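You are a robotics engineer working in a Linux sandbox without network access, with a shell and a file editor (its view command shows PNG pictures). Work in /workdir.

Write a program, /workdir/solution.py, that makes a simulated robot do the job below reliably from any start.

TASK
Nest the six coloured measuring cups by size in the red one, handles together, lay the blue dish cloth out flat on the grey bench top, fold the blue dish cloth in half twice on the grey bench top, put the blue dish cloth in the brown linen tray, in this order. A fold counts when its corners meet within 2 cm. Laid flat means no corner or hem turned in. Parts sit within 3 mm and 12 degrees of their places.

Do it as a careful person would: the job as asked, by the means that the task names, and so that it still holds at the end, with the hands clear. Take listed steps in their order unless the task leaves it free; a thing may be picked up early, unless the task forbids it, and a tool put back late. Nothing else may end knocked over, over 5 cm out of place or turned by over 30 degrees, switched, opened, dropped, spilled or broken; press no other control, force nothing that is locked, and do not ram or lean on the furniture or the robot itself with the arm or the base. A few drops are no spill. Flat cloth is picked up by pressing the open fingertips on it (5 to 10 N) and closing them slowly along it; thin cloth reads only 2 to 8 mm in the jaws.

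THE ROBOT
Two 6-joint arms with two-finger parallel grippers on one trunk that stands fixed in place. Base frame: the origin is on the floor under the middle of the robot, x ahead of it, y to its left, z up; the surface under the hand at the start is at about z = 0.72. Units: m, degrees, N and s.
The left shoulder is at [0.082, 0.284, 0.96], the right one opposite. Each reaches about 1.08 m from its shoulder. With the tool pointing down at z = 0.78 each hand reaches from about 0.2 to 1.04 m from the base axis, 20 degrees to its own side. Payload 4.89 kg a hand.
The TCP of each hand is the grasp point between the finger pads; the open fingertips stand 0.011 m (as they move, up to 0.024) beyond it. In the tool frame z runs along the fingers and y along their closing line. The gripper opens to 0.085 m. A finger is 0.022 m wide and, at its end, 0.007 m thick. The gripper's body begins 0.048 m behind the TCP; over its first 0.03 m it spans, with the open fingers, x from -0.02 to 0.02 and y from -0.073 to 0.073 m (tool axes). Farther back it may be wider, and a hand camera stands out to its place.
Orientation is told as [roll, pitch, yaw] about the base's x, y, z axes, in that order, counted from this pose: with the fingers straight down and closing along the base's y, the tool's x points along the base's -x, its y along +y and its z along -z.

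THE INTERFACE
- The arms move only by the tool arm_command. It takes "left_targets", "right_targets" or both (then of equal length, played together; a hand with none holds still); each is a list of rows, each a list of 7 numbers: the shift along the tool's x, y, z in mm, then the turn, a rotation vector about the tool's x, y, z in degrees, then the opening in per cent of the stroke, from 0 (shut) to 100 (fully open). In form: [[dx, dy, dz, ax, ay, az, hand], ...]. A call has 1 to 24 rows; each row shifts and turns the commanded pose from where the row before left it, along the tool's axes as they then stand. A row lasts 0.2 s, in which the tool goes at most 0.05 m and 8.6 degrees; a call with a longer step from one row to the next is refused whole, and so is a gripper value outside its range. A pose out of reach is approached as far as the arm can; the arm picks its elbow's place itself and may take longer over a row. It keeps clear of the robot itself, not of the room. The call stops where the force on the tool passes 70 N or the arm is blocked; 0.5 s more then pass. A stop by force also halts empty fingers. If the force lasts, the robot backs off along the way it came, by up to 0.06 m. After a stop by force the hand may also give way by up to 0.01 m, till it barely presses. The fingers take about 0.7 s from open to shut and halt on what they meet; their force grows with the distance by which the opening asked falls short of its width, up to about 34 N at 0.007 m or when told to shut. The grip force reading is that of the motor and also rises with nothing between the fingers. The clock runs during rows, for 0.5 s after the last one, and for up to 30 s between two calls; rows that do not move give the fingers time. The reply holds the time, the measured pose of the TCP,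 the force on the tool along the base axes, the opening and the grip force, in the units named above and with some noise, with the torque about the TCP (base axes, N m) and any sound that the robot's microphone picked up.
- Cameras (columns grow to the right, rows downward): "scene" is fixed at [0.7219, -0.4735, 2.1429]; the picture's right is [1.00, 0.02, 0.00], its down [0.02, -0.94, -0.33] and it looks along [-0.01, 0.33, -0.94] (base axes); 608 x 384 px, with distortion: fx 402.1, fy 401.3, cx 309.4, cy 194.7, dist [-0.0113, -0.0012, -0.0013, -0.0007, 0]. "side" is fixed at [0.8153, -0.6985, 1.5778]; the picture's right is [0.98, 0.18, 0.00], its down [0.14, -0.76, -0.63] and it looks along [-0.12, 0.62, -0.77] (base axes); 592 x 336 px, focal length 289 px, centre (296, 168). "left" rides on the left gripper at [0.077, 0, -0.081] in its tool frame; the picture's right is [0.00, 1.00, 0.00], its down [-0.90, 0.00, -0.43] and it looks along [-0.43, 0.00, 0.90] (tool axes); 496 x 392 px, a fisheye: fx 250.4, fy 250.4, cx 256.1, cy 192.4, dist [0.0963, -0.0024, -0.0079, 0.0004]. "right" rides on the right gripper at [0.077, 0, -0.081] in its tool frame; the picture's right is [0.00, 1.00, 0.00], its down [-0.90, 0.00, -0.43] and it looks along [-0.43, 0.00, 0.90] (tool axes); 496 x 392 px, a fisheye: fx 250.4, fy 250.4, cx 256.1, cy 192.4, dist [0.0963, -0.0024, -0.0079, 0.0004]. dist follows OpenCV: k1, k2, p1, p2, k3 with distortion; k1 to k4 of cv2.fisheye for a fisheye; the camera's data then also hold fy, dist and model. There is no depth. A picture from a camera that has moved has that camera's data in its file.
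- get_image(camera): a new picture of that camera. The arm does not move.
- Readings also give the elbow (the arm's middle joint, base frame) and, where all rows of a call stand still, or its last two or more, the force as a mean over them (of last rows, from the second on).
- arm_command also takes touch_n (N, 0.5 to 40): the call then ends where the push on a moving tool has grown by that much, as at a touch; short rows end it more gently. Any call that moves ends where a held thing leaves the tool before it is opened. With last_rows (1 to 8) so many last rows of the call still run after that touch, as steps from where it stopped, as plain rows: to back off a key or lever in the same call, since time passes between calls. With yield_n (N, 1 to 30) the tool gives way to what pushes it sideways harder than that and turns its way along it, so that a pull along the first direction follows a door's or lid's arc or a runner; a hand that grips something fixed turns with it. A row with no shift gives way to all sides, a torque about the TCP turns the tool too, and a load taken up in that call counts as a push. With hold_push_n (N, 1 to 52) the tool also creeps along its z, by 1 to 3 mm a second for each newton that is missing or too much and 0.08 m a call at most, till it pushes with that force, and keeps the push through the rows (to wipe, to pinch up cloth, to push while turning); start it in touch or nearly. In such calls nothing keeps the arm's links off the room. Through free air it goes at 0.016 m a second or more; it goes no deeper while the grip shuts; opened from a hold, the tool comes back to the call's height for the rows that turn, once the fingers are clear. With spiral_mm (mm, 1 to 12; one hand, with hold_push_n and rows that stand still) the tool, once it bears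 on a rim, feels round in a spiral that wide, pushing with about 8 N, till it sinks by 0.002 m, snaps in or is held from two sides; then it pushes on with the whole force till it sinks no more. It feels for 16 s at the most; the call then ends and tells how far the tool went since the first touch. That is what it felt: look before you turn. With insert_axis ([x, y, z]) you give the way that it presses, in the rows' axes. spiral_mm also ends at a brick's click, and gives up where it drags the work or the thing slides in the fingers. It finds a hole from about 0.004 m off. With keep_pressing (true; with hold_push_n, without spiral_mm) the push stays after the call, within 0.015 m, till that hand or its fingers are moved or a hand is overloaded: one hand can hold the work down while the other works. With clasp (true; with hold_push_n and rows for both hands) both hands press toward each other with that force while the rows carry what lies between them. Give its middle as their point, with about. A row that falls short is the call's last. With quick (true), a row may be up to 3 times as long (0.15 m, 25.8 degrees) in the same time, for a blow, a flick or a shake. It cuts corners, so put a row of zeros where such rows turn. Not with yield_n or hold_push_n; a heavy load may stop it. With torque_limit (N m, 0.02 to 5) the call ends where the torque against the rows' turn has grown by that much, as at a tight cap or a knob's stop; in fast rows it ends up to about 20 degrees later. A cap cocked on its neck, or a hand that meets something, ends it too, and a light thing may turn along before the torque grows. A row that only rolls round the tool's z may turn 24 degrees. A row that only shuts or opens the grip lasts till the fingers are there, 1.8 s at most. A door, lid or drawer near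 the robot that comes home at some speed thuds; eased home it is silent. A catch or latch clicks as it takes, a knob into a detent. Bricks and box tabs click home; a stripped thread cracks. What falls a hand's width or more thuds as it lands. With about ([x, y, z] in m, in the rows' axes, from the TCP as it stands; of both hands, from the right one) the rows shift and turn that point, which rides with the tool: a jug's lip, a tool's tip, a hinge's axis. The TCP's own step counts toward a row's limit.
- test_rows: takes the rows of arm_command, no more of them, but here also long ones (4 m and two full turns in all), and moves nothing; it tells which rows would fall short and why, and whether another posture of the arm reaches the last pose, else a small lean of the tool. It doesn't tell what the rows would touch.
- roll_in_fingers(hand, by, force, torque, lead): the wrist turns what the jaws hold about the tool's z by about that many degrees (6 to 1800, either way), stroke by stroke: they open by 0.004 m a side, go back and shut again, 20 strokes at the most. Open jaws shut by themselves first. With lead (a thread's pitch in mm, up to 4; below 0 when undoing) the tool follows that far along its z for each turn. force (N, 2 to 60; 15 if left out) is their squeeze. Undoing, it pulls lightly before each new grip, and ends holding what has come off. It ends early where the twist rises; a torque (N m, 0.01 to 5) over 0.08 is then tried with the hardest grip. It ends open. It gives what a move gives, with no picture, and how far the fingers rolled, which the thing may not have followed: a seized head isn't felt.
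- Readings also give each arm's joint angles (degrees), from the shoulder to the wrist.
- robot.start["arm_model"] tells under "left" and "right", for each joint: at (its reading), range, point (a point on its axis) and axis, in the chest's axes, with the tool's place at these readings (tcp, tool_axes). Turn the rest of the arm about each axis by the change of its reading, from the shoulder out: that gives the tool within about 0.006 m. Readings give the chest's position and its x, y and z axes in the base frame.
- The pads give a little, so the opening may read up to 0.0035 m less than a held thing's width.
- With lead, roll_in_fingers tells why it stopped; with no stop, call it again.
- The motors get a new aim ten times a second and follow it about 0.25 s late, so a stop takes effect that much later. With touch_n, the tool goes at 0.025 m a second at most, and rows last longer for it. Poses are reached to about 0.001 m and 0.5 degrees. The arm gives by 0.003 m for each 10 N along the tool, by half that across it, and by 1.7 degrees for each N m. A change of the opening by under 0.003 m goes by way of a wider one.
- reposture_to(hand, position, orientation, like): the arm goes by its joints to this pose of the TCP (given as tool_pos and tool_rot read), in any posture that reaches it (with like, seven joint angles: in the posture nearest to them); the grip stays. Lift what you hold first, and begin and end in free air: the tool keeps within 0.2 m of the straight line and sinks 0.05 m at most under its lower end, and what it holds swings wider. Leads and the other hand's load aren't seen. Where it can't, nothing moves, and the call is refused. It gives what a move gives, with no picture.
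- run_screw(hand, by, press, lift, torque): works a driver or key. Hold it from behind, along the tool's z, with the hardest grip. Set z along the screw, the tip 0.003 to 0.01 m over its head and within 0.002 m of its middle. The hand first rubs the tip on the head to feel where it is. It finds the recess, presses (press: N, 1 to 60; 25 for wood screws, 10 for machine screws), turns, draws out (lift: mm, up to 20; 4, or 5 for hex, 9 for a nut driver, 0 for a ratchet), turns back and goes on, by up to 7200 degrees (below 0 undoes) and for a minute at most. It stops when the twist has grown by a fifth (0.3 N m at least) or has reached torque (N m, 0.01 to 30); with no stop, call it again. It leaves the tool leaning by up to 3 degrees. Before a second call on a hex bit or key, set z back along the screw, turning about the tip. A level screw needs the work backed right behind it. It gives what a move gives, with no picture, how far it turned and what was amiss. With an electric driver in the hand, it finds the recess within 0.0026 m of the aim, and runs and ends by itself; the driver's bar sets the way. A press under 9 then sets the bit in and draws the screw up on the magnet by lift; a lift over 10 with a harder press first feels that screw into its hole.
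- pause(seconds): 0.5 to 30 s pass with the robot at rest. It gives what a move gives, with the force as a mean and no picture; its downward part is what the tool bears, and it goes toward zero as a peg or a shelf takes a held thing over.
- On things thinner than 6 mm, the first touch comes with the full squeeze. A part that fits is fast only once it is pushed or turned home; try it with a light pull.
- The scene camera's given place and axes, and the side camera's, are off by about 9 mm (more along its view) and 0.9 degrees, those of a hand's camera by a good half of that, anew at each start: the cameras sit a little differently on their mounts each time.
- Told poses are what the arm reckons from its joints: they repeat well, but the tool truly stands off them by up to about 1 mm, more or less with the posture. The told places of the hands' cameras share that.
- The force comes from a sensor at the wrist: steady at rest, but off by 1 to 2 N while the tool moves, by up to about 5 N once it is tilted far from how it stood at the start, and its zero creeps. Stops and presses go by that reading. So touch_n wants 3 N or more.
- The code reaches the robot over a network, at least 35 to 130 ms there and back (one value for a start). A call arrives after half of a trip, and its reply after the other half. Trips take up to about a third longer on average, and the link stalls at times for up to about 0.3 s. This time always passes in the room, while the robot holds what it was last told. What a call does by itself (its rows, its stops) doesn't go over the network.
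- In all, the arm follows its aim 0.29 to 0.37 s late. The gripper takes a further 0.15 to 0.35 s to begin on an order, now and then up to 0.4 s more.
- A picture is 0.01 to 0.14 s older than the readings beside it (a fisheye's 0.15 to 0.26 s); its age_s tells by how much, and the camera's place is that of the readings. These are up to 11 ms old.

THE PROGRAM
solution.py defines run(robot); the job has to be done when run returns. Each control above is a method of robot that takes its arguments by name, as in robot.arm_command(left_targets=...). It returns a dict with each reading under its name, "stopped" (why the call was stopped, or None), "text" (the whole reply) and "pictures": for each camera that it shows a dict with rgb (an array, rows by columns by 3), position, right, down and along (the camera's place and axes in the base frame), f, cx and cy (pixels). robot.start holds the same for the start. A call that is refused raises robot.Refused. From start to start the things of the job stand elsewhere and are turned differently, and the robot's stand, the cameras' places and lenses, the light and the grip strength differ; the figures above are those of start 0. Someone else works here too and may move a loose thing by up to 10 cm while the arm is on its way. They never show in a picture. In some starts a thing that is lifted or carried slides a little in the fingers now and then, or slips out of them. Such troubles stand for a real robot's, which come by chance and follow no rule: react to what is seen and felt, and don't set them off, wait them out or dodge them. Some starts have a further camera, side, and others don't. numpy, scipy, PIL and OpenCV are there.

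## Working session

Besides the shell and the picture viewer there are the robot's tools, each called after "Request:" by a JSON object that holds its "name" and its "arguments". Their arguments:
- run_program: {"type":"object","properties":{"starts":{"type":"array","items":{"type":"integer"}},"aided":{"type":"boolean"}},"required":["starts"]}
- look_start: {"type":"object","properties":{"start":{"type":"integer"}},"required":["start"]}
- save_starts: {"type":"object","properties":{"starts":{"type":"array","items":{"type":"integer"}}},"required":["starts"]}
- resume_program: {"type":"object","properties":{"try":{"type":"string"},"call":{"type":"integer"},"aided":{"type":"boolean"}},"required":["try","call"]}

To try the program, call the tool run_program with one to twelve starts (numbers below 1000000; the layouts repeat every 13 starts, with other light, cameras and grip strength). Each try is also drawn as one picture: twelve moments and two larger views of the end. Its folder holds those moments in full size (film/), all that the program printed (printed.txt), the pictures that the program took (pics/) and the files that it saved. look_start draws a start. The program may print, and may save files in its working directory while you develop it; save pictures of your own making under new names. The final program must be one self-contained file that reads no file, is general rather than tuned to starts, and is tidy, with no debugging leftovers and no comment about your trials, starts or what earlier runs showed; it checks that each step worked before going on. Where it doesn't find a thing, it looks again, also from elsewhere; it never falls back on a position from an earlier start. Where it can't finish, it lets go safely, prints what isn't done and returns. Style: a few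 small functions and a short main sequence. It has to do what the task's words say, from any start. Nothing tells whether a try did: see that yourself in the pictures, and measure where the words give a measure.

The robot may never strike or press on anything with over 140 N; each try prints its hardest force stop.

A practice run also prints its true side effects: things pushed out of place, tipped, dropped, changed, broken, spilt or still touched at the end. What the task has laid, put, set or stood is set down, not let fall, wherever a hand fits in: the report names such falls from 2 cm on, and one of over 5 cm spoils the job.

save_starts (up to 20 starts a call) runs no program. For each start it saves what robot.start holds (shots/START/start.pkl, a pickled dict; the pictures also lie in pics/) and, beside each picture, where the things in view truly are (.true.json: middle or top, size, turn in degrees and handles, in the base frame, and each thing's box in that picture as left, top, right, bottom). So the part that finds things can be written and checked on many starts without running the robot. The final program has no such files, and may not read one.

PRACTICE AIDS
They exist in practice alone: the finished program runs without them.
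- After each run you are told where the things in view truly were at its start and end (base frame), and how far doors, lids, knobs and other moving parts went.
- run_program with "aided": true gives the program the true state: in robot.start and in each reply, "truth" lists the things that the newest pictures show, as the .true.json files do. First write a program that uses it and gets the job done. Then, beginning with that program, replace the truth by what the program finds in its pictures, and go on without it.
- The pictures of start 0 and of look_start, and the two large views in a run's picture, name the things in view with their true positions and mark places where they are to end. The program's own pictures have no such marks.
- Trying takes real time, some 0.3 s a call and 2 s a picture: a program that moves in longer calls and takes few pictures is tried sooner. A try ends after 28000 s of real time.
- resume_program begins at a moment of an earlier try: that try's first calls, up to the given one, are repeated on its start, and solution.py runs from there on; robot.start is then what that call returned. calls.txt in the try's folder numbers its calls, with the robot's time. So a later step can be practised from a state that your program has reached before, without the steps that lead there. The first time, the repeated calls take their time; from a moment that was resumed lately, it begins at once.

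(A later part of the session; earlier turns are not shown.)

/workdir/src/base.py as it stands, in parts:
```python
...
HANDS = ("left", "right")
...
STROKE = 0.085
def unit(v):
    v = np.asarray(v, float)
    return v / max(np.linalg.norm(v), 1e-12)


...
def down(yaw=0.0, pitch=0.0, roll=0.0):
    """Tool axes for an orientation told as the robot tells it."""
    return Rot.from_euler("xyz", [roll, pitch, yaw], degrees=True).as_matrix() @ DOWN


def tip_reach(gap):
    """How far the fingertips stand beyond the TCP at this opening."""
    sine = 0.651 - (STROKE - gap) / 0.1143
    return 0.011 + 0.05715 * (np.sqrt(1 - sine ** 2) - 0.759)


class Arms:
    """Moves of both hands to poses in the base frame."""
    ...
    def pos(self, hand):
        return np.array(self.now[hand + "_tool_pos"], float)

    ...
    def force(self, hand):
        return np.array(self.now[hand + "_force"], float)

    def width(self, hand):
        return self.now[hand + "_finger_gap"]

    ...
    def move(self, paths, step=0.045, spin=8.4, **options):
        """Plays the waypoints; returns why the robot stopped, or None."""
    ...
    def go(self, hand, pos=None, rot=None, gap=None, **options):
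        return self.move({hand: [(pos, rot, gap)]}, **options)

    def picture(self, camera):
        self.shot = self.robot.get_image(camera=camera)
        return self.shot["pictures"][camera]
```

View /workdir/runs/003_start0/film.png

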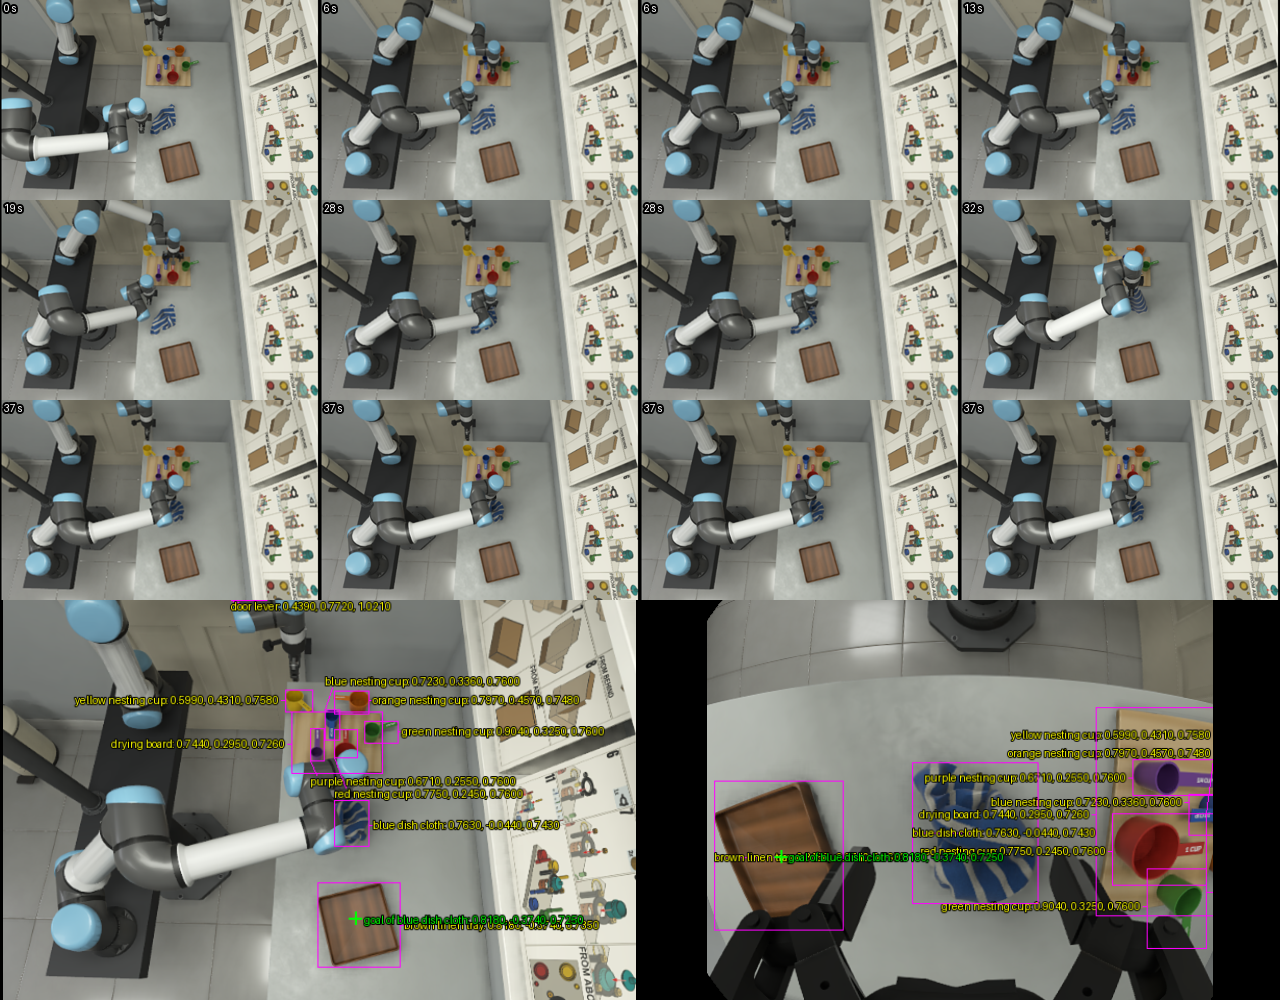

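```bash
cd /workdir; ls runs/003_start0/pics runs/003_start0/film; cat > sheet.py <<'EOF'
import sys, cv2, numpy as np, glob
def sheet(files, out, cols=3, scale=1.0, labels=None):
    ims=[]
    for i,f in enumerate(files):
        im=cv2.imread(f) if isinstance(f,str) else f
        im=cv2.resize(im,None,fx=scale,fy=scale,interpolation=cv2.INTER_CUBIC if scale>1 else cv2.INTER_AREA)
        lab=labels[i] if labels else (f.split('/')[-1][:-4] if isinstance(f,str) else str(i))
        cv2.putText(im,lab,(4,16),0,0.5,(0,0,255),1,cv2.LINE_AA)
        ims.append(im)
    h=max(i.shape[0] for i in ims); w=max(i.shape[1] for i in ims)
    rows=-(-len(ims)//cols)
    big=np.zeros((rows*h,cols*w,3),np.uint8)
    for k,im in enumerate(ims):
        big[k//cols*h:k//cols*h+im.shape[0],k%cols*w:k%cols*w+im.shape[1]]=im
    cv2.imwrite(out,big)
if __name__=='__main__':
    sheet(sys.argv[4:],sys.argv[1],int(sys.argv[2]),float(sys.argv[3]))
EOF
python3 sheet.py view/a.png 4 1 $(ls runs/003_start0/pics/*.png | grep -v 000_)
```

```text
runs/003_start0/film:
00_0s.png
01_6s.png
02_6s.png
03_13s.png
04_19s.png
05_28s.png
06_28s.png
07_32s.png
08_37s.png
09_37s.png
10_37s.png
11_37s.png

runs/003_start0/pics:
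000_left.json
000_left.png
000_right.json
000_right.png
000_scene.json
000_scene.png
000_side.json
000_side.png
002_left.json
002_left.png
003_right.json
003_right.png
005_left.json
005_left.png
018_left.json
018_left.png
020_right.json
020_right.png
024_right.json
024_right.png
026_scene.json
026_scene.png
027_side.json
027_side.png
028_left.json
028_left.png
029_right.json
029_right.png
034_right.json
034_right.png
036_scene.json
036_scene.png
```

View /workdir/view/a.png

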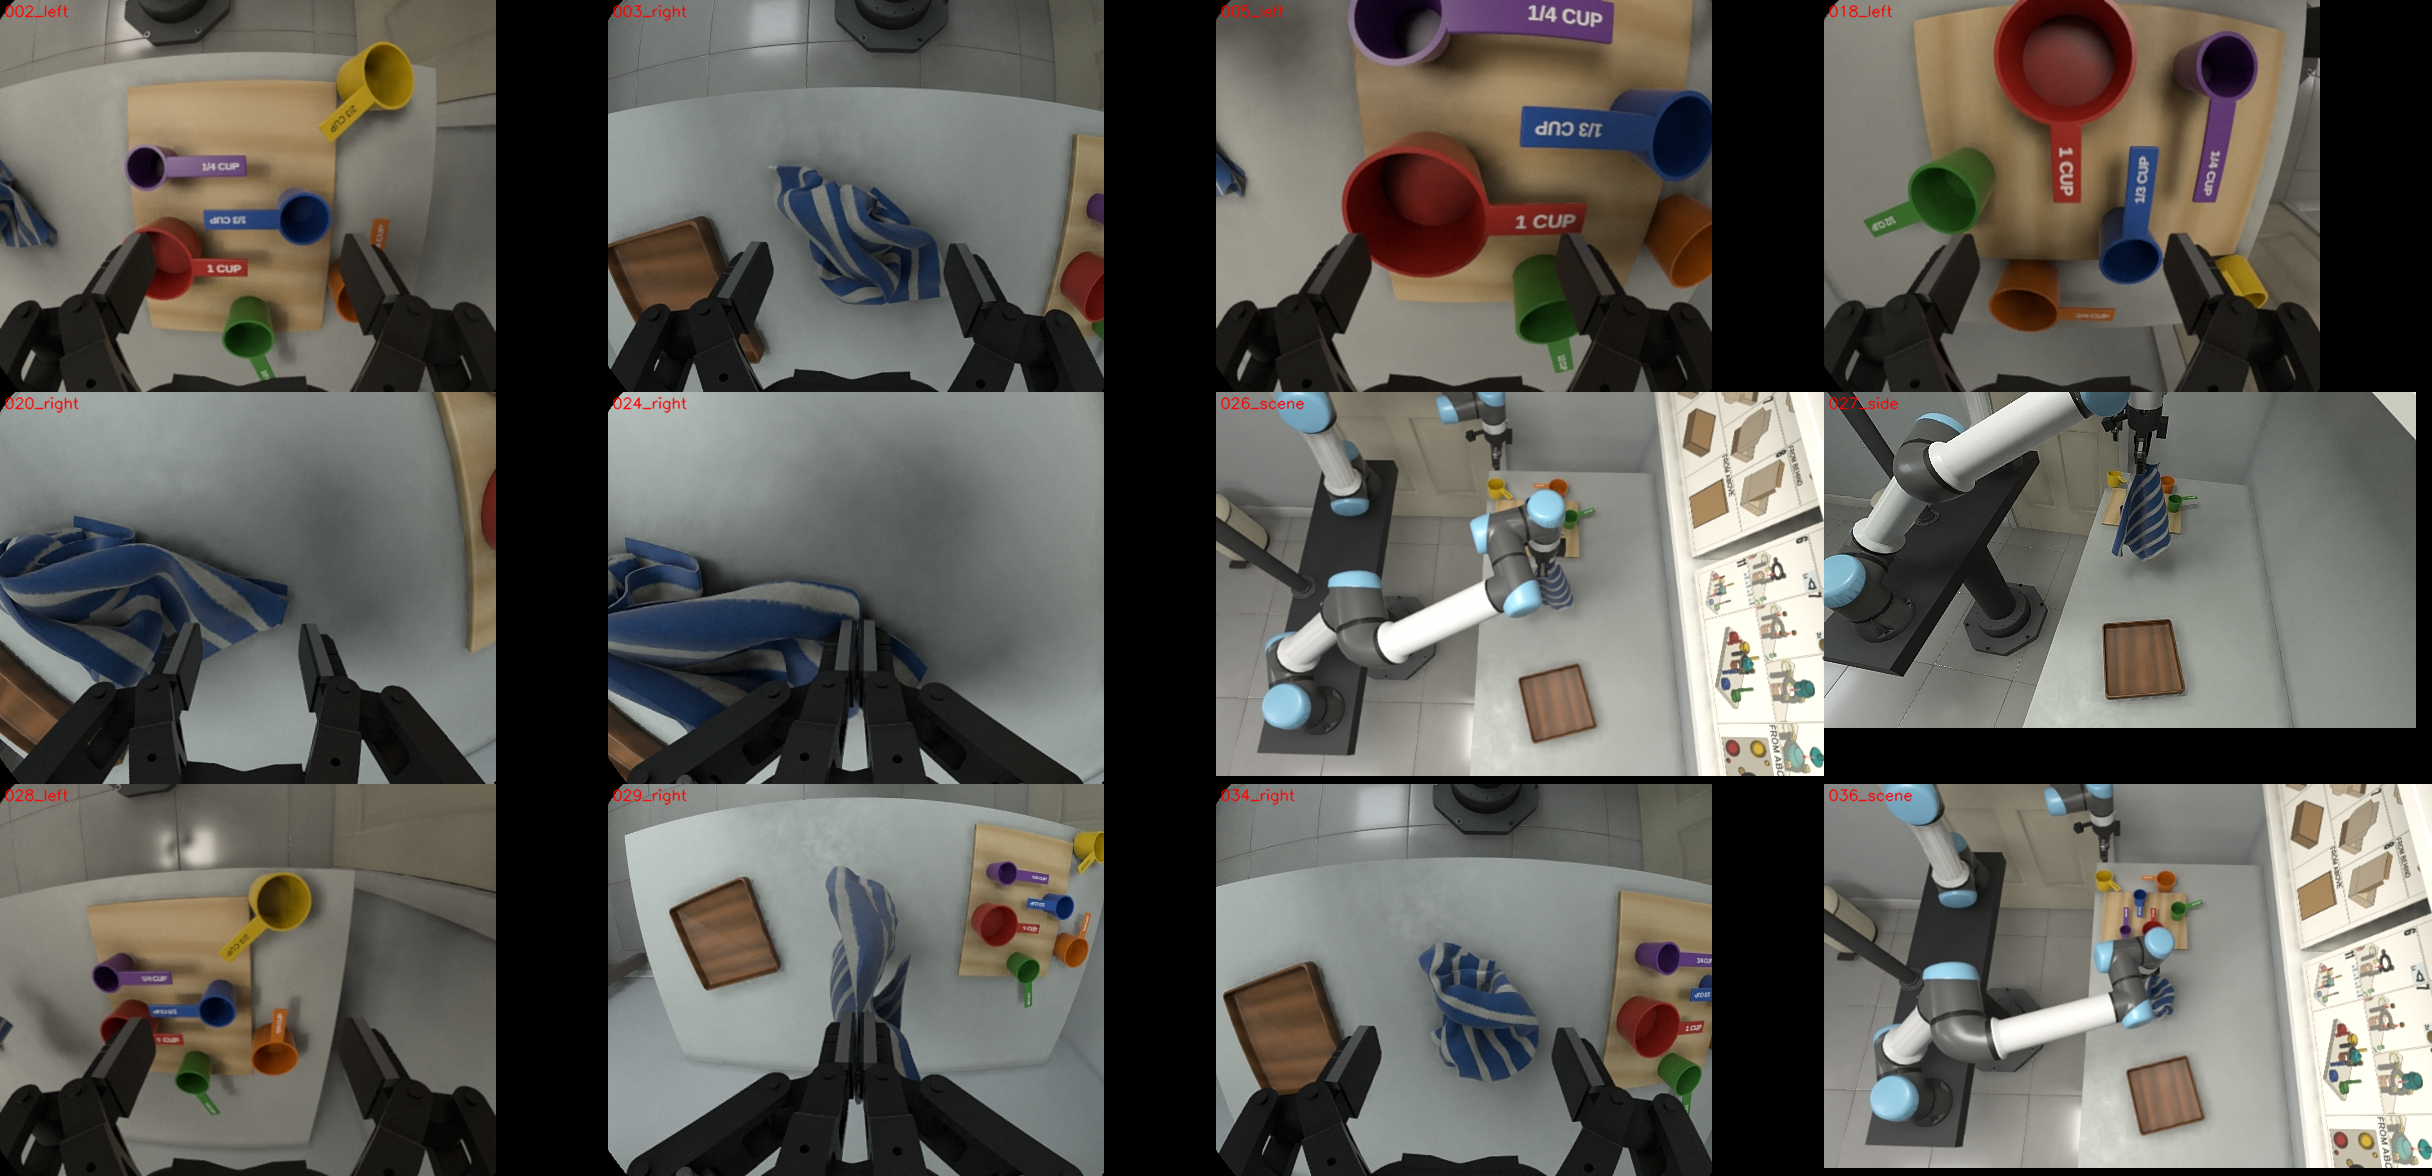

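```bash
cd /workdir
cat > src/cam.py <<'EOF'


class View:
    """One picture with its camera."""

    def __init__(self, picture):
        self.rgb = np.asarray(picture["rgb"])
        self.pos = np.array(picture["position"], float)
        axes = np.array([picture["right"], picture["down"], picture["along"]], float).T
        self.axes = Rot.from_matrix(axes).as_matrix()
        self.focal = np.array([picture["f"], picture.get("fy", picture["f"])], float)
        self.centre = np.array([picture["cx"], picture["cy"]], float)
        self.dist = np.array(picture.get("dist", np.zeros(5)), float)
        self.fisheye = picture.get("model") == "fisheye"

    def pixels(self, points):
        """Where points of the base frame show in the picture."""
        q = (np.asarray(points, float) - self.pos) @ self.axes
        k = self.dist
        if self.fisheye:
            r = np.maximum(np.hypot(q[..., 0], q[..., 1]), 1e-9)
            t = np.minimum(np.arctan2(r, q[..., 2]), 1.45)
            t2 = t * t
            flat = q[..., :2] * (t * (1 + t2 * (k[0] + t2 * (k[1] + t2 * (k[2] + t2 * k[3])))) / r)[..., None]
        else:
            x, y = (q[..., i] / np.maximum(q[..., 2], 1e-3) for i in (0, 1))
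            r2 = np.minimum(x * x + y * y, 2.5)
            gain = 1 + r2 * (k[0] + r2 * (k[1] + r2 * k[4]))
            flat = np.stack([x * gain + 2 * k[2] * x * y + k[3] * (r2 + 2 * x * x),
                             y * gain + k[2] * (r2 + 2 * y * y) + 2 * k[3] * x * y], -1)
        return flat * self.focal + self.centre

    def rays(self, pixels):
        """Directions in the base frame of these pixels."""
        pixels = np.asarray(pixels, float)
        matrix = np.array([[self.focal[0], 0, self.centre[0]], [0, self.focal[1], self.centre[1]], [0, 0, 1]])
        undo = cv2.fisheye.undistortPoints if self.fisheye else cv2.undistortPoints
        flat = undo(pixels.reshape(-1, 1, 2), matrix, self.dist).reshape(-1, 2)
        q = np.c_[flat, np.ones(len(flat))]
        q /= np.linalg.norm(q, axis=1, keepdims=True)
        return (q @ self.axes.T).reshape(*pixels.shape[:-1], 3)

    def on_plane(self, pixels, z):
        """The points at height z that these pixels show."""
        rays = self.rays(pixels)
        return self.pos + rays * ((z - self.pos[2]) / np.minimum(rays[..., 2:], -1e-3))

    def sample(self, points, image=None):
        """The picture's values at a grid of points; black outside the picture."""
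        uv = self.pixels(points).astype(np.float32)
        return cv2.remap(self.rgb if image is None else image, uv[..., 0], uv[..., 1], cv2.INTER_LINEAR)
EOF
cat > src/dbg.py <<'EOF'

import pickle
LOG = []
def cloth(arms):
    for th in getattr(arms, 'shot', arms.now).get('truth', []):
        if th['name'] == 'blue dish cloth':
            return th
def thing(arms, name):
    for th in arms.robot.start.get('truth', []):
        if th['name'] == name:
            return th
def snap(arms, cam, tag):
    p = arms.picture(cam)
    LOG.append((tag, cam, {**arms.now, **arms.shot}))
    c = cloth(arms)
    print('pic', tag, cam, arms.now['time_s'], c and (c['own_corners'], c['lies_open'], c['top_z']))
    pickle.dump(LOG, open('log.pkl', 'wb'))
    return c
EOF
cat > src/exp2.py <<'EOF'
TABLE = 0.72
def yaw_for(d, prefer=0):
    y = np.degrees(np.arctan2(d[1], d[0])) - 90
    return prefer + (y - prefer + 90) % 180 - 90
def pinch(arms, hand, xy, yaw, gap=0.04, force=7):
    z = TABLE + tip_reach(gap)
    arms.move({hand: [([xy[0], xy[1], 0.83], down(yaw), gap), ([xy[0], xy[1], z + 0.006], None, None)]})
    pc = gap / STROKE * 100
    rows = [[0, 0, 0, 0, 0, 0, pc]] * 3 + [[0, 0, 0, 0, 0, 0, v] for v in np.linspace(pc, 0, 7)[1:]]
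    t = arms.now['time_s']
    arms.now = arms.robot.arm_command(**{hand + '_targets': rows}, hold_push_n=force); arms.gap[hand] = 0
    print('pinch', hand, arms.width(hand), arms.pos(hand), arms.force(hand), arms.now['time_s'] - t, arms.now['stopped'])
def run(robot):
    t0 = time.time()
    arms = Arms(robot)
    c = cloth(arms); b = thing(arms, 'grey bench top')['top']; x0 = b[0] - 0.345; y0 = b[1] + 0.01
    m = np.array(c['centre'])
    arms.move({'left': [([x0 + 0.1, y0 + 0.4, 1.0], down(0), None)], 'right': [([m[0] + 0.04, m[1], 0.89], down(0, 10), None)] * 3})
    c = snap(arms, 'right', 'heap')
    k = np.array(c['own_corners'][3])
    d = unit((m - k) * [1, 1, 0])
    g = k + 0.018 * d
    pinch(arms, 'right', g, yaw_for(d))
    arms.go('right', [g[0], g[1], 0.80])
    snap(arms, 'right', 'pinched')
    xt = min(x0 + 0.48, 0.92)
    arms.go('right', [xt - 0.08, y0, 1.17], down(0, -35), step=0.04)
    print(arms.pos('right'), arms.now['stopped'])
    snap(arms, 'side', 'hang')
    path = [([xt, y0, 1.12], down(0, -35), None), ([xt - 0.12, y0 - 0.01, 1.02], down(0, -20), None), ([x0 + 0.1, y0 - 0.03, 0.85], down(0), None), ([x0 + 0.02, y0 - 0.03, 0.80], down(0), None)]
    arms.move({'right': path}, step=0.03)
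    print(arms.pos('right'), arms.now['stopped'])
    arms.move({'left': [([x0 + 0.36, y0 + 0.05, 0.92], down(0, 10), None)] * 3})
    c = snap(arms, 'left', 'kite')
    oc = np.array(c['own_corners'])
    k = oc[1]; d = unit((arms.pos('right') - k) * [1, 1, 0]); g = k + 0.018 * d
    pinch(arms, 'left', g, yaw_for(d, -60))
    xm = x0 + 0.38
    arms.move({'left': [([g[0], g[1], 0.85], None, None), ([xm, y0 + 0.17, 1.0], down(0), None)], 'right': [(arms.pos('right') + [0, 0, 0.05], None, None), ([xm, y0 - 0.17, 1.0], down(0), None)]}, step=0.035)
    for i in range(8):
        arms.move({'left': [(arms.pos('left') + [0, 0.005, 0], None, None)] * 3, 'right': [(arms.pos('right') - [0, 0.005, 0], None, None)] * 3})
        f = arms.force('right') - arms.force('left')
        print('span', np.linalg.norm(arms.pos('left') - arms.pos('right')), arms.force('left'), arms.force('right'), arms.now.get('left_mean force'), arms.now.get('right_mean force'))
        if f[1] > 4: break
    snap(arms, 'side', 'diag'); snap(arms, 'scene', 'diag'); snap(arms, 'left', 'diag')
    yl, yr = arms.pos('left')[1] - 0.005, arms.pos('right')[1] + 0.005
    arms.move({h: [([xm, y, 0.94], None, None), ([x0 + 0.17, y, 0.80], None, None), ([x0 + 0.08, y, 0.77], None, None)] for h, y in (('left', yl), ('right', yr))}, step=0.03)
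    arms.go('left', gap=0.03)
    arms.move({'left': [([x0 + 0.08, yl, 0.9], None, None), ([x0 + 0.25, y0 + 0.03, 0.92], down(0, 10), 0.085), (None, None, None), (None, None, None)]})
    c = snap(arms, 'left', 'triangle')
    oc = np.array(c['own_corners'])
    k = max(oc[[0, 2]], key=lambda p: p[0]); d = unit([-1, 0, 0]); g = k + 0.01 * d
    pinch(arms, 'left', g, yaw_for(d, -60), gap=0.03)
    arms.move({'left': [([g[0], g[1], 0.85], None, None), ([xm, y0 + 0.12, 1.07], down(0, -15), None)], 'right': [(arms.pos('right') + [0, 0, 0.05], None, None), ([xm, y0 - 0.12, 1.07], down(0, -15), None)]}, step=0.035)
    for i in range(8):
        arms.move({'left': [(arms.pos('left') + [0, 0.005, 0], None, None)] * 3, 'right': [(arms.pos('right') - [0, 0.005, 0], None, None)] * 3})
        f = arms.force('right') - arms.force('left')
        print('span', np.linalg.norm(arms.pos('left') - arms.pos('right')), arms.force('left'), arms.force('right'))
        if f[1] > 4: break
    snap(arms, 'side', 'edge'); snap(arms, 'scene', 'edge')
    yl, yr = arms.pos('left')[1] - 0.005, arms.pos('right')[1] + 0.005
    arms.move({h: [([xm + 0.05, y, 1.03], None, None), ([x0 + 0.17, y, 0.82], down(0), None), ([x0 + 0.06, y, 0.755], None, None)] for h, y in (('left', yl), ('right', yr))}, step=0.03)
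    arms.move({h: [(None, None, 0.03)] for h in HANDS})
    arms.move({'left': [([x0 + 0.06, yl, 0.9], None, None), ([x0 + 0.25, y0, 0.98], down(0, 10), 0.085), (None, None, None), (None, None, None)], 'right': [([x0 + 0.06, yr, 0.9], None, None), ([x0 + 0.06, yr - 0.25, 0.95], None, None)]})
    c = snap(arms, 'left', 'flat')
    print('real', time.time() - t0, t0 % 10000)
EOF
cat src/base.py src/cam.py src/dbg.py src/exp2.py > solution.py
```

```text
(no output)
```

Request:
{"name": "run_program", "arguments": {"starts": [1,8,9], "aided": true}}

```text
start 1: the program ran to its end; ended at 79 s after 41 calls; force stops 0; side effects: none; picture: runs/004_start1/film.png
truly, at the start (base frame, m): orange nesting cup middle [0.764, 0.463, 0.75], turned 46.0 degrees; yellow nesting cup middle [0.519, 0.34, 0.76], turned -90.0 degrees; green nesting cup middle [0.827, 0.186, 0.76], turned -31.0 degrees; blue nesting cup middle [0.623, 0.336, 0.76], turned -90.0 degrees; purple nesting cup middle [0.571, 0.255, 0.76], turned 90.0 degrees; blue dish cloth middle [0.612, -0.096, 0.741], its own corners [[0.55, -0.092, 0.721], [0.564, -0.186, 0.721], [0.636, -0.17, 0.721], [0.697, 0.012, 0.721]], 22% lying open; grey bench top top [0.789, -0.04, 0.72], turned -90.0 degrees; linen tray top [0.718, -0.419, 0.725], turned -90.0 degrees; brown linen tray middle [0.718, -0.419, 0.735], turned -90.0 degrees; red nesting cup middle [0.675, 0.245, 0.76], turned 90.0 degrees; drying board middle [0.644, 0.295, 0.726], turned -90.0 degrees
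truly, at the end (base frame, m): orange nesting cup middle [0.764, 0.463, 0.75], turned 46.0 degrees; yellow nesting cup middle [0.519, 0.34, 0.76], turned -90.0 degrees; green nesting cup middle [0.827, 0.186, 0.76], turned -31.0 degrees; blue nesting cup middle [0.623, 0.336, 0.76], turned -90.0 degrees; purple nesting cup middle [0.571, 0.255, 0.76], turned 90.0 degrees; blue dish cloth middle [0.733, -0.252, 0.739], its own corners [[0.788, -0.247, 0.721], [0.857, -0.167, 0.731], [0.815, -0.264, 0.734], [0.664, -0.186, 0.721]], 27% lying open; grey bench top top [0.789, -0.04, 0.72], turned -90.0 degrees; linen tray top [0.718, -0.419, 0.725], turned -90.0 degrees; brown linen tray middle [0.718, -0.419, 0.735], turned -90.0 degrees; red nesting cup middle [0.675, 0.245, 0.76], turned 90.0 degrees; drying board middle [0.644, 0.295, 0.726], turned -90.0 degrees
pic heap right 2.1 ([[0.55, -0.092, 0.721], [0.564, -0.186, 0.721], [0.636, -0.17, 0.721], [0.697, 0.012, 0.721]], 0.22, 0.794)
pinch right 0.0063 [ 0.6863 -0.002   0.747 ] [ 1.1 -0.2  7.2] 8.899999999999999 None
pic pinched right 14.2 ([[0.55, -0.093, 0.721], [0.561, -0.187, 0.721], [0.649, -0.156, 0.721], [0.697, 0.01, 0.755]], 0.21, 0.789)
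[ 0.8399 -0.0291  1.1698] None
pic hang side 17.1 ([[0.89, -0.021, 0.847], [0.918, -0.084, 0.807], [0.821, -0.015, 1.008], [0.863, -0.015, 1.132]], 0.11, 1.173)
[ 0.4646 -0.0601  0.7995] None
pic kite left 26.6 ([[0.693, -0.004, 0.74], [0.753, -0.122, 0.725], [0.592, 0.022, 0.731], [0.462, -0.049, 0.752]], 0.35, 0.792)
pinch left 0.0024 [ 0.7359 -0.1187  0.7455] [-1.4  0.1  5.6] 3.8000000000000007 None
span 0.346907509287418 [-0.6 -3.2 -0.7] [0.2 2.5 0. ] [-0.34, -2.85, -0.68] [0.12, 2.46, -0.03]
pic diag side 39.3 ([[0.787, 0.058, 0.859], [0.823, 0.144, 0.982], [0.767, -0.086, 0.935], [0.824, -0.18, 0.963]], 0.34, 0.992)
pic diag scene 39.3 ([[0.788, 0.058, 0.859], [0.823, 0.144, 0.982], [0.767, -0.086, 0.935], [0.824, -0.18, 0.963]], 0.34, 0.992)
pic diag left 39.3 ([[0.788, 0.059, 0.859], [0.823, 0.144, 0.982], [0.767, -0.086, 0.935], [0.824, -0.18, 0.963]], 0.34, 0.992)
pic triangle left 47.1 ([[0.553, 0.043, 0.721], [0.522, 0.12, 0.731], [0.472, -0.097, 0.751], [0.52, -0.184, 0.729]], 0.3, 0.764)
pinch left 0.0 [0.5432 0.0432 0.7469] [ 0.6 -0.7  6.8] 5.100000000000001 None
span 0.25534891814926497 [ 0.  -0.8 -1. ] [ 0.7  0.8 -0.5]
span 0.2652020738983766 [-0.1 -0.6 -0.4] [-0.5  0.8 -0.3]
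span 0.2751473060017125 [ 0.5 -0.3 -0.3] [ 0.4 -0.3  0.5]
span 0.28492556922817575 [ 0.1 -0.4 -0.5] [ 0.2 -0.2 -0.5]
span 0.29521045035702925 [ 0.1 -0.9 -0.2] [ 0.   0.1 -0.1]
span 0.3055262018223641 [ 0.2 -0.5 -0.3] [ 0.   0.7 -0.4]
span 0.3150462981848859 [-0.1 -0.6 -0.7] [ 0.2  0.  -0.1]
span 0.32539098020688895 [-0.3 -1.4 -0.1] [-0.1 -0.1  0.3]
pic edge side 66.8 ([[0.548, 0.009, 0.721], [0.519, 0.083, 0.731], [0.484, -0.128, 0.754], [0.52, -0.224, 0.744]], 0.32, 0.779)
pic edge scene 66.8 ([[0.548, 0.009, 0.721], [0.519, 0.083, 0.731], [0.484, -0.128, 0.754], [0.52, -0.224, 0.744]], 0.32, 0.779)
pic flat left 78.7 ([[0.788, -0.247, 0.721], [0.857, -0.167, 0.731], [0.815, -0.264, 0.734], [0.664, -0.186, 0.721]], 0.27, 0.79)
real 175.6788420677185 6769.206059455872

start 8: the program ran to its end; ended at 77 s after 49 calls; force stops 1, the hardest at 70 N; side effects: none; picture: runs/004_start8/film.png
truly, at the start (base frame, m): orange nesting cup middle [0.727, 0.342, 0.76], turned -90.0 degrees; yellow nesting cup middle [0.509, 0.376, 0.76], turned -108.0 degrees; green nesting cup middle [0.874, 0.315, 0.748], turned -17.0 degrees; blue nesting cup middle [0.623, 0.336, 0.76], turned -90.0 degrees; purple nesting cup middle [0.552, 0.186, 0.76], turned 148.0 degrees; blue dish cloth middle [0.712, -0.09, 0.744], its own corners [[0.659, -0.12, 0.721], [0.708, -0.211, 0.721], [0.734, -0.145, 0.721], [0.715, 0.06, 0.721]], 23% lying open; grey bench top top [0.789, -0.04, 0.72], turned -90.0 degrees; linen tray top [0.728, -0.39, 0.725], turned -75.0 degrees; drying board middle [0.644, 0.295, 0.726], turned -90.0 degrees; red nesting cup middle [0.675, 0.245, 0.76], turned 90.0 degrees; brown linen tray middle [0.728, -0.39, 0.735], turned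 -75.0 degrees
truly, at the end (base frame, m): orange nesting cup middle [0.727, 0.342, 0.76], turned -90.0 degrees; yellow nesting cup middle [0.509, 0.376, 0.76], turned -108.0 degrees; green nesting cup middle [0.874, 0.315, 0.748], turned -17.0 degrees; blue nesting cup middle [0.623, 0.336, 0.76], turned -90.0 degrees; purple nesting cup middle [0.552, 0.186, 0.76], turned 148.0 degrees; blue dish cloth middle [0.806, -0.138, 0.736], its own corners [[0.796, -0.03, 0.721], [0.865, -0.157, 0.721], [0.869, -0.044, 0.721], [0.8, -0.103, 0.731]], 26% lying open; grey bench top top [0.789, -0.04, 0.72], turned -90.0 degrees; linen tray top [0.728, -0.39, 0.725], turned -75.0 degrees; brown linen tray middle [0.728, -0.39, 0.735], turned -75.0 degrees; red nesting cup middle [0.675, 0.245, 0.76], turned 90.0 degrees; drying board middle [0.644, 0.295, 0.726], turned -90.0 degrees
8)
[ 0.4642 -0.0611  0.7995] None
pic kite left 22.8 ([[0.727, -0.023, 0.721], [0.829, -0.179, 0.73], [0.684, 0.095, 0.724], [0.449, -0.042, 0.757]], 0.48, 0.795)
pinch left 0.0 [ 0.8031 -0.0427  0.8707] [-0.7 -0.5  0.9] 4.0 None
span 0.3430053935436001 [-0.7 -0.3  0.8] [0.5 0.2 0.2] [-0.65, -0.5, 0.28] [0.23, 0.21, 0.15]
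span 0.3428938757108385 [-0.7 -0.5  0.4] [ 0.2  0.7 -0.1] [-0.7, -0.29, 0.39] [0.24, 0.35, 0.12]
span 0.34378097678609265 [-0.5 -0.1  0.4] [0.3 0.4 0. ] [-0.29, -0.3, 0.42] [0.11, 0.2, 0.09]
span 0.3442733506967973 [-0.6 -0.5  0.8] [-0.2  0.2 -0.2] [-0.39, -0.38, 0.6] [-0.07, 0.3, 0.02]
span 0.34685383088557636 [-0.8 -0.1  1. ] [ 0.3  0.6 -0.1] [-0.65, -0.29, 0.73] [0.08, 0.23, 0.01]
span 0.34915253113789685 [-0.3 -0.4  0.6] [ 0.   0.3 -0.1] [-0.45, -0.43, 0.48] [0.28, 0.3, 0.0]
span 0.35037596949562627 [-0.6 -0.8  0.9] [ 0.2  0.2 -0.1] [-0.45, -0.77, 0.87] [0.08, 0.23, -0.02]
span 0.3526404826448603 [-0.4 -0.1  0.6] [0.  0.3 0.1] [-0.46, -0.3, 0.69] [0.18, 0.2, 0.35]
pic diag side 41.0 ([[0.712, -0.023, 0.721], [0.826, -0.175, 0.734], [0.652, 0.088, 0.724], [0.45, -0.077, 0.774]], 0.47, 0.81)
pic diag scene 41.0 ([[0.712, -0.023, 0.721], [0.826, -0.175, 0.734], [0.652, 0.088, 0.724], [0.45, -0.077, 0.774]], 0.47, 0.81)
pic diag left 41.0 ([[0.712, -0.023, 0.721], [0.826, -0.175, 0.734], [0.652, 0.088, 0.724], [0.45, -0.077, 0.774]], 0.47, 0.81)
pic triangle left 48.1 ([[0.715, -0.024, 0.721], [0.826, -0.176, 0.734], [0.694, 0.079, 0.729], [0.652, -0.078, 0.848]], 0.29, 0.884)
pinch left 0.0 [ 0.7227 -0.0292  0.8443] [-0.5  0.   1. ] 4.399999999999999 None
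span 0.10822702989549333 [-0.6 -0.9  0.6] [-0.3  0.3  0.3]
span 0.11695973666181023 [-0.1 -0.4  0.4] [ 0.   0.2 -0.2]
span 0.12387756051844098 [ 0.  -0.3  0. ] [-0.1 -0.1 -0.3]
span 0.13190121303460403 [-0.3 -0.7  0.4] [ 0.1 -0.3  0. ]
span 0.13923261112253835 [-0.5 -0.5  0.1] [ 0.2 -0.1 -0.3]
span 0.14848952825031134 [-0.3 -0.6 -0.2] [ 0.   0.6 -0.5]
span 0.15643928534738322 [-0.5 -0.5  0.4] [0.1 0.4 0.4]
span 0.1655013292997975 [-0.8 -0.1  0.4] [ 0.4  0.3 -0.1]
pic edge side 67.0 ([[0.715, -0.024, 0.721], [0.826, -0.176, 0.734], [0.737, 0.055, 0.721], [0.645, -0.112, 0.854]], 0.28, 0.896)
pic edge scene 67.0 ([[0.715, -0.024, 0.721], [0.826, -0.176, 0.734], [0.737, 0.055, 0.721], [0.645, -0.112, 0.854]], 0.28, 0.896)
pic flat left 77.0 ([[0.796, -0.03, 0.721], [0.865, -0.157, 0.721], [0.869, -0.044, 0.721], [0.8, -0.103, 0.731]], 0.26, 0.792)
real 140.60550737380981 6772.257750988007

start 9: the program ran to its end; ended at 82 s after 40 calls; force stops 0; side effects: none; picture: runs/004_start9/film.png
truly, at the start (base frame, m): orange nesting cup middle [0.761, 0.472, 0.75], turned 44.0 degrees; yellow nesting cup middle [0.505, 0.433, 0.76], turned 84.0 degrees; green nesting cup middle [0.873, 0.241, 0.748], turned 22.0 degrees; blue nesting cup middle [0.623, 0.336, 0.76], turned -90.0 degrees; purple nesting cup middle [0.53, 0.255, 0.76], turned 104.0 degrees; blue dish cloth middle [0.726, -0.073, 0.745], its own corners [[0.673, -0.088, 0.721], [0.732, -0.165, 0.721], [0.756, -0.129, 0.721], [0.743, 0.065, 0.721]], 21% lying open; grey bench top top [0.789, -0.04, 0.72], turned -90.0 degrees; linen tray top [0.648, -0.357, 0.725], turned -79.0 degrees; drying board middle [0.644, 0.295, 0.726], turned -90.0 degrees; red nesting cup middle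 [0.675, 0.245, 0.76], turned 90.0 degrees; brown linen tray middle [0.648, -0.357, 0.735], turned -79.0 degrees
truly, at the end (base frame, m): orange nesting cup middle [0.761, 0.472, 0.75], turned 44.0 degrees; yellow nesting cup middle [0.505, 0.433, 0.76], turned 84.0 degrees; green nesting cup middle [0.873, 0.241, 0.748], turned 22.0 degrees; blue nesting cup middle [0.623, 0.336, 0.76], turned -90.0 degrees; purple nesting cup middle [0.53, 0.255, 0.76], turned 104.0 degrees; blue dish cloth middle [0.656, -0.175, 0.735], its own corners [[0.722, -0.155, 0.729], [0.843, -0.138, 0.721], [0.696, -0.162, 0.743], [0.526, -0.117, 0.721]], 33% lying open; grey bench top top [0.789, -0.04, 0.72], turned -90.0 degrees; linen tray top [0.648, -0.357, 0.725], turned -79.0 degrees; brown linen tray middle [0.648, -0.357, 0.735], turned -79.0 degrees; red nesting cup middle [0.675, 0.245, 0.76], turned 90.0 degrees; drying board middle [0.644, 0.295, 0.726], turned -90.0 degrees
pic heap right 2.6 ([[0.673, -0.088, 0.721], [0.732, -0.165, 0.721], [0.756, -0.129, 0.721], [0.743, 0.065, 0.721]], 0.21, 0.796)
pinch right 0.0079 [0.7411 0.0476 0.7463] [-0.4  0.5  7. ] 8.5 None
pic pinched right 15.1 ([[0.674, -0.086, 0.721], [0.73, -0.174, 0.721], [0.756, -0.129, 0.721], [0.752, 0.089, 0.731]], 0.22, 0.795)
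[ 0.841  -0.0294  1.1704] None
pic hang side 18.0 ([[0.89, -0.023, 0.846], [0.928, -0.061, 0.791], [0.831, 0.021, 0.953], [0.841, 0.021, 1.134]], 0.14, 1.175)
[ 0.463  -0.0604  0.8007] None
pic kite left 27.8 ([[0.727, -0.009, 0.723], [0.794, -0.157, 0.734], [0.593, 0.031, 0.721], [0.46, -0.03, 0.737]], 0.34, 0.793)
pinch left 0.0026 [ 0.7775 -0.152   0.7463] [-2.5 -0.3  7.9] 4.0000000000000036 None
span 0.3501265342701121 [ 0.4 -2.   0. ] [-0.1  2.5 -0.7] [0.4, -1.83, -0.2] [0.09, 2.34, -0.63]
pic diag side 41.1 ([[0.78, -0.036, 0.736], [0.811, 0.144, 0.981], [0.745, -0.025, 0.884], [0.794, -0.205, 0.979]], 0.21, 0.992)
pic diag scene 41.1 ([[0.777, -0.036, 0.736], [0.811, 0.144, 0.981], [0.751, -0.024, 0.881], [0.794, -0.205, 0.979]], 0.21, 0.992)
pic diag left 41.1 ([[0.779, -0.036, 0.736], [0.811, 0.144, 0.981], [0.752, -0.023, 0.881], [0.794, -0.205, 0.979]], 0.2, 0.992)
pic triangle left 49.4 ([[0.755, -0.058, 0.721], [0.498, 0.14, 0.721], [0.602, -0.025, 0.721], [0.489, -0.189, 0.748]], 0.47, 0.767)
pinch left 0.0 [ 0.7465 -0.0587  0.7452] [-0.9  0.1  6.3] 5.0 None
span 0.24953494745225568 [ 0.   0.2 -0.6] [ 0.  -0.1 -1.4]
span 0.2596361492550681 [-0.5 -0.1 -0.1] [-0.6  0.8 -1. ]
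span 0.2697369459306604 [-0.1  0.1 -0.6] [ 0.1  0.8 -1.5]
span 0.2795326456784609 [ 0.  -0.3 -0.1] [-0.5  0.5 -1.2]
span 0.2900333946289634 [-0.4 -0.2 -0.5] [-0.5  0.9 -1.3]
span 0.2995314674621015 [-0.1  0.2 -0.2] [ 0.4  1.1 -1. ]
span 0.3098286784660193 [-0.4 -0.1  0.1] [ 0.4  0.9 -1.2]
span 0.320133191031483 [-0.1 -0.3 -0.3] [-0.6  0.3 -1. ]
pic edge side 72.7 ([[0.851, -0.124, 0.752], [0.961, -0.218, 0.721], [0.866, -0.163, 0.832], [0.848, -0.126, 1.025]], 0.13, 1.068)
pic edge scene 72.7 ([[0.853, -0.124, 0.753], [0.961, -0.218, 0.721], [0.866, -0.163, 0.832], [0.848, -0.126, 1.025]], 0.13, 1.068)
pic flat left 82.2 ([[0.722, -0.155, 0.729], [0.843, -0.138, 0.721], [0.696, -0.162, 0.743], [0.526, -0.117, 0.721]], 0.33, 0.771)
real 171.04307889938354 6769.376123666763
```

```bash
cd /workdir; ls runs
```

```text
002_start0
003_start0
004_start1
004_start8
004_start9
```

```bash
cd /workdir; cat > logsheet.py <<'EOF'
import sys,pickle,cv2
from sheet import sheet
out,cols,scale=sys.argv[1],int(sys.argv[2]),float(sys.argv[3])
tags=None if sys.argv[4]=='all' else sys.argv[4].split(',')
ims=[];labs=[]
for d in sys.argv[5:]:
    for i,(tag,cam,r) in enumerate(pickle.load(open(d+'/log.pkl','rb'))):
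        if tags is None or tag in tags or tag+':'+cam in tags or any(t.endswith('*') and tag.startswith(t[:-1]) for t in tags):
            im=r['pictures'][cam]['rgb'][:,:,::-1].copy()
            if im.shape[1]>500: im=im[:,(im.shape[1]-496)//2:][:,:496].copy()
            ims.append(im);labs.append(f"{d.split('start')[-1]} #{i} {tag} {cam}")
sheet(ims,out,cols,scale,labs)
EOF
python3 logsheet.py view/a.png 4 1 heap,pinched,hang,kite,diag:side,diag:scene,triangle,flat runs/004_start1 runs/004_start9; python3 logsheet.py view/b.png 4 1 all runs/004_start8; grep -h pinch runs/004_start8/printed.txt; grep -n -i -E "stop|force" runs/004_start8/calls.txt | head
```

```text
pinch right 0.0016 [0.7154 0.0418 0.747 ] [-0.2 -1.   7.6] 4.0 None
pic pinched right 9.7 ([[0.659, -0.12, 0.721], [0.708, -0.211, 0.721], [0.736, -0.145, 0.721], [0.703, 0.068, 0.774]], 0.25, 0.793)
pinch left 0.0 [ 0.8031 -0.0427  0.8707] [-0.7 -0.5  0.9] 4.0 None
pinch left 0.0 [ 0.7227 -0.0292  0.8443] [-0.5  0.   1. ] 4.399999999999999 None
```

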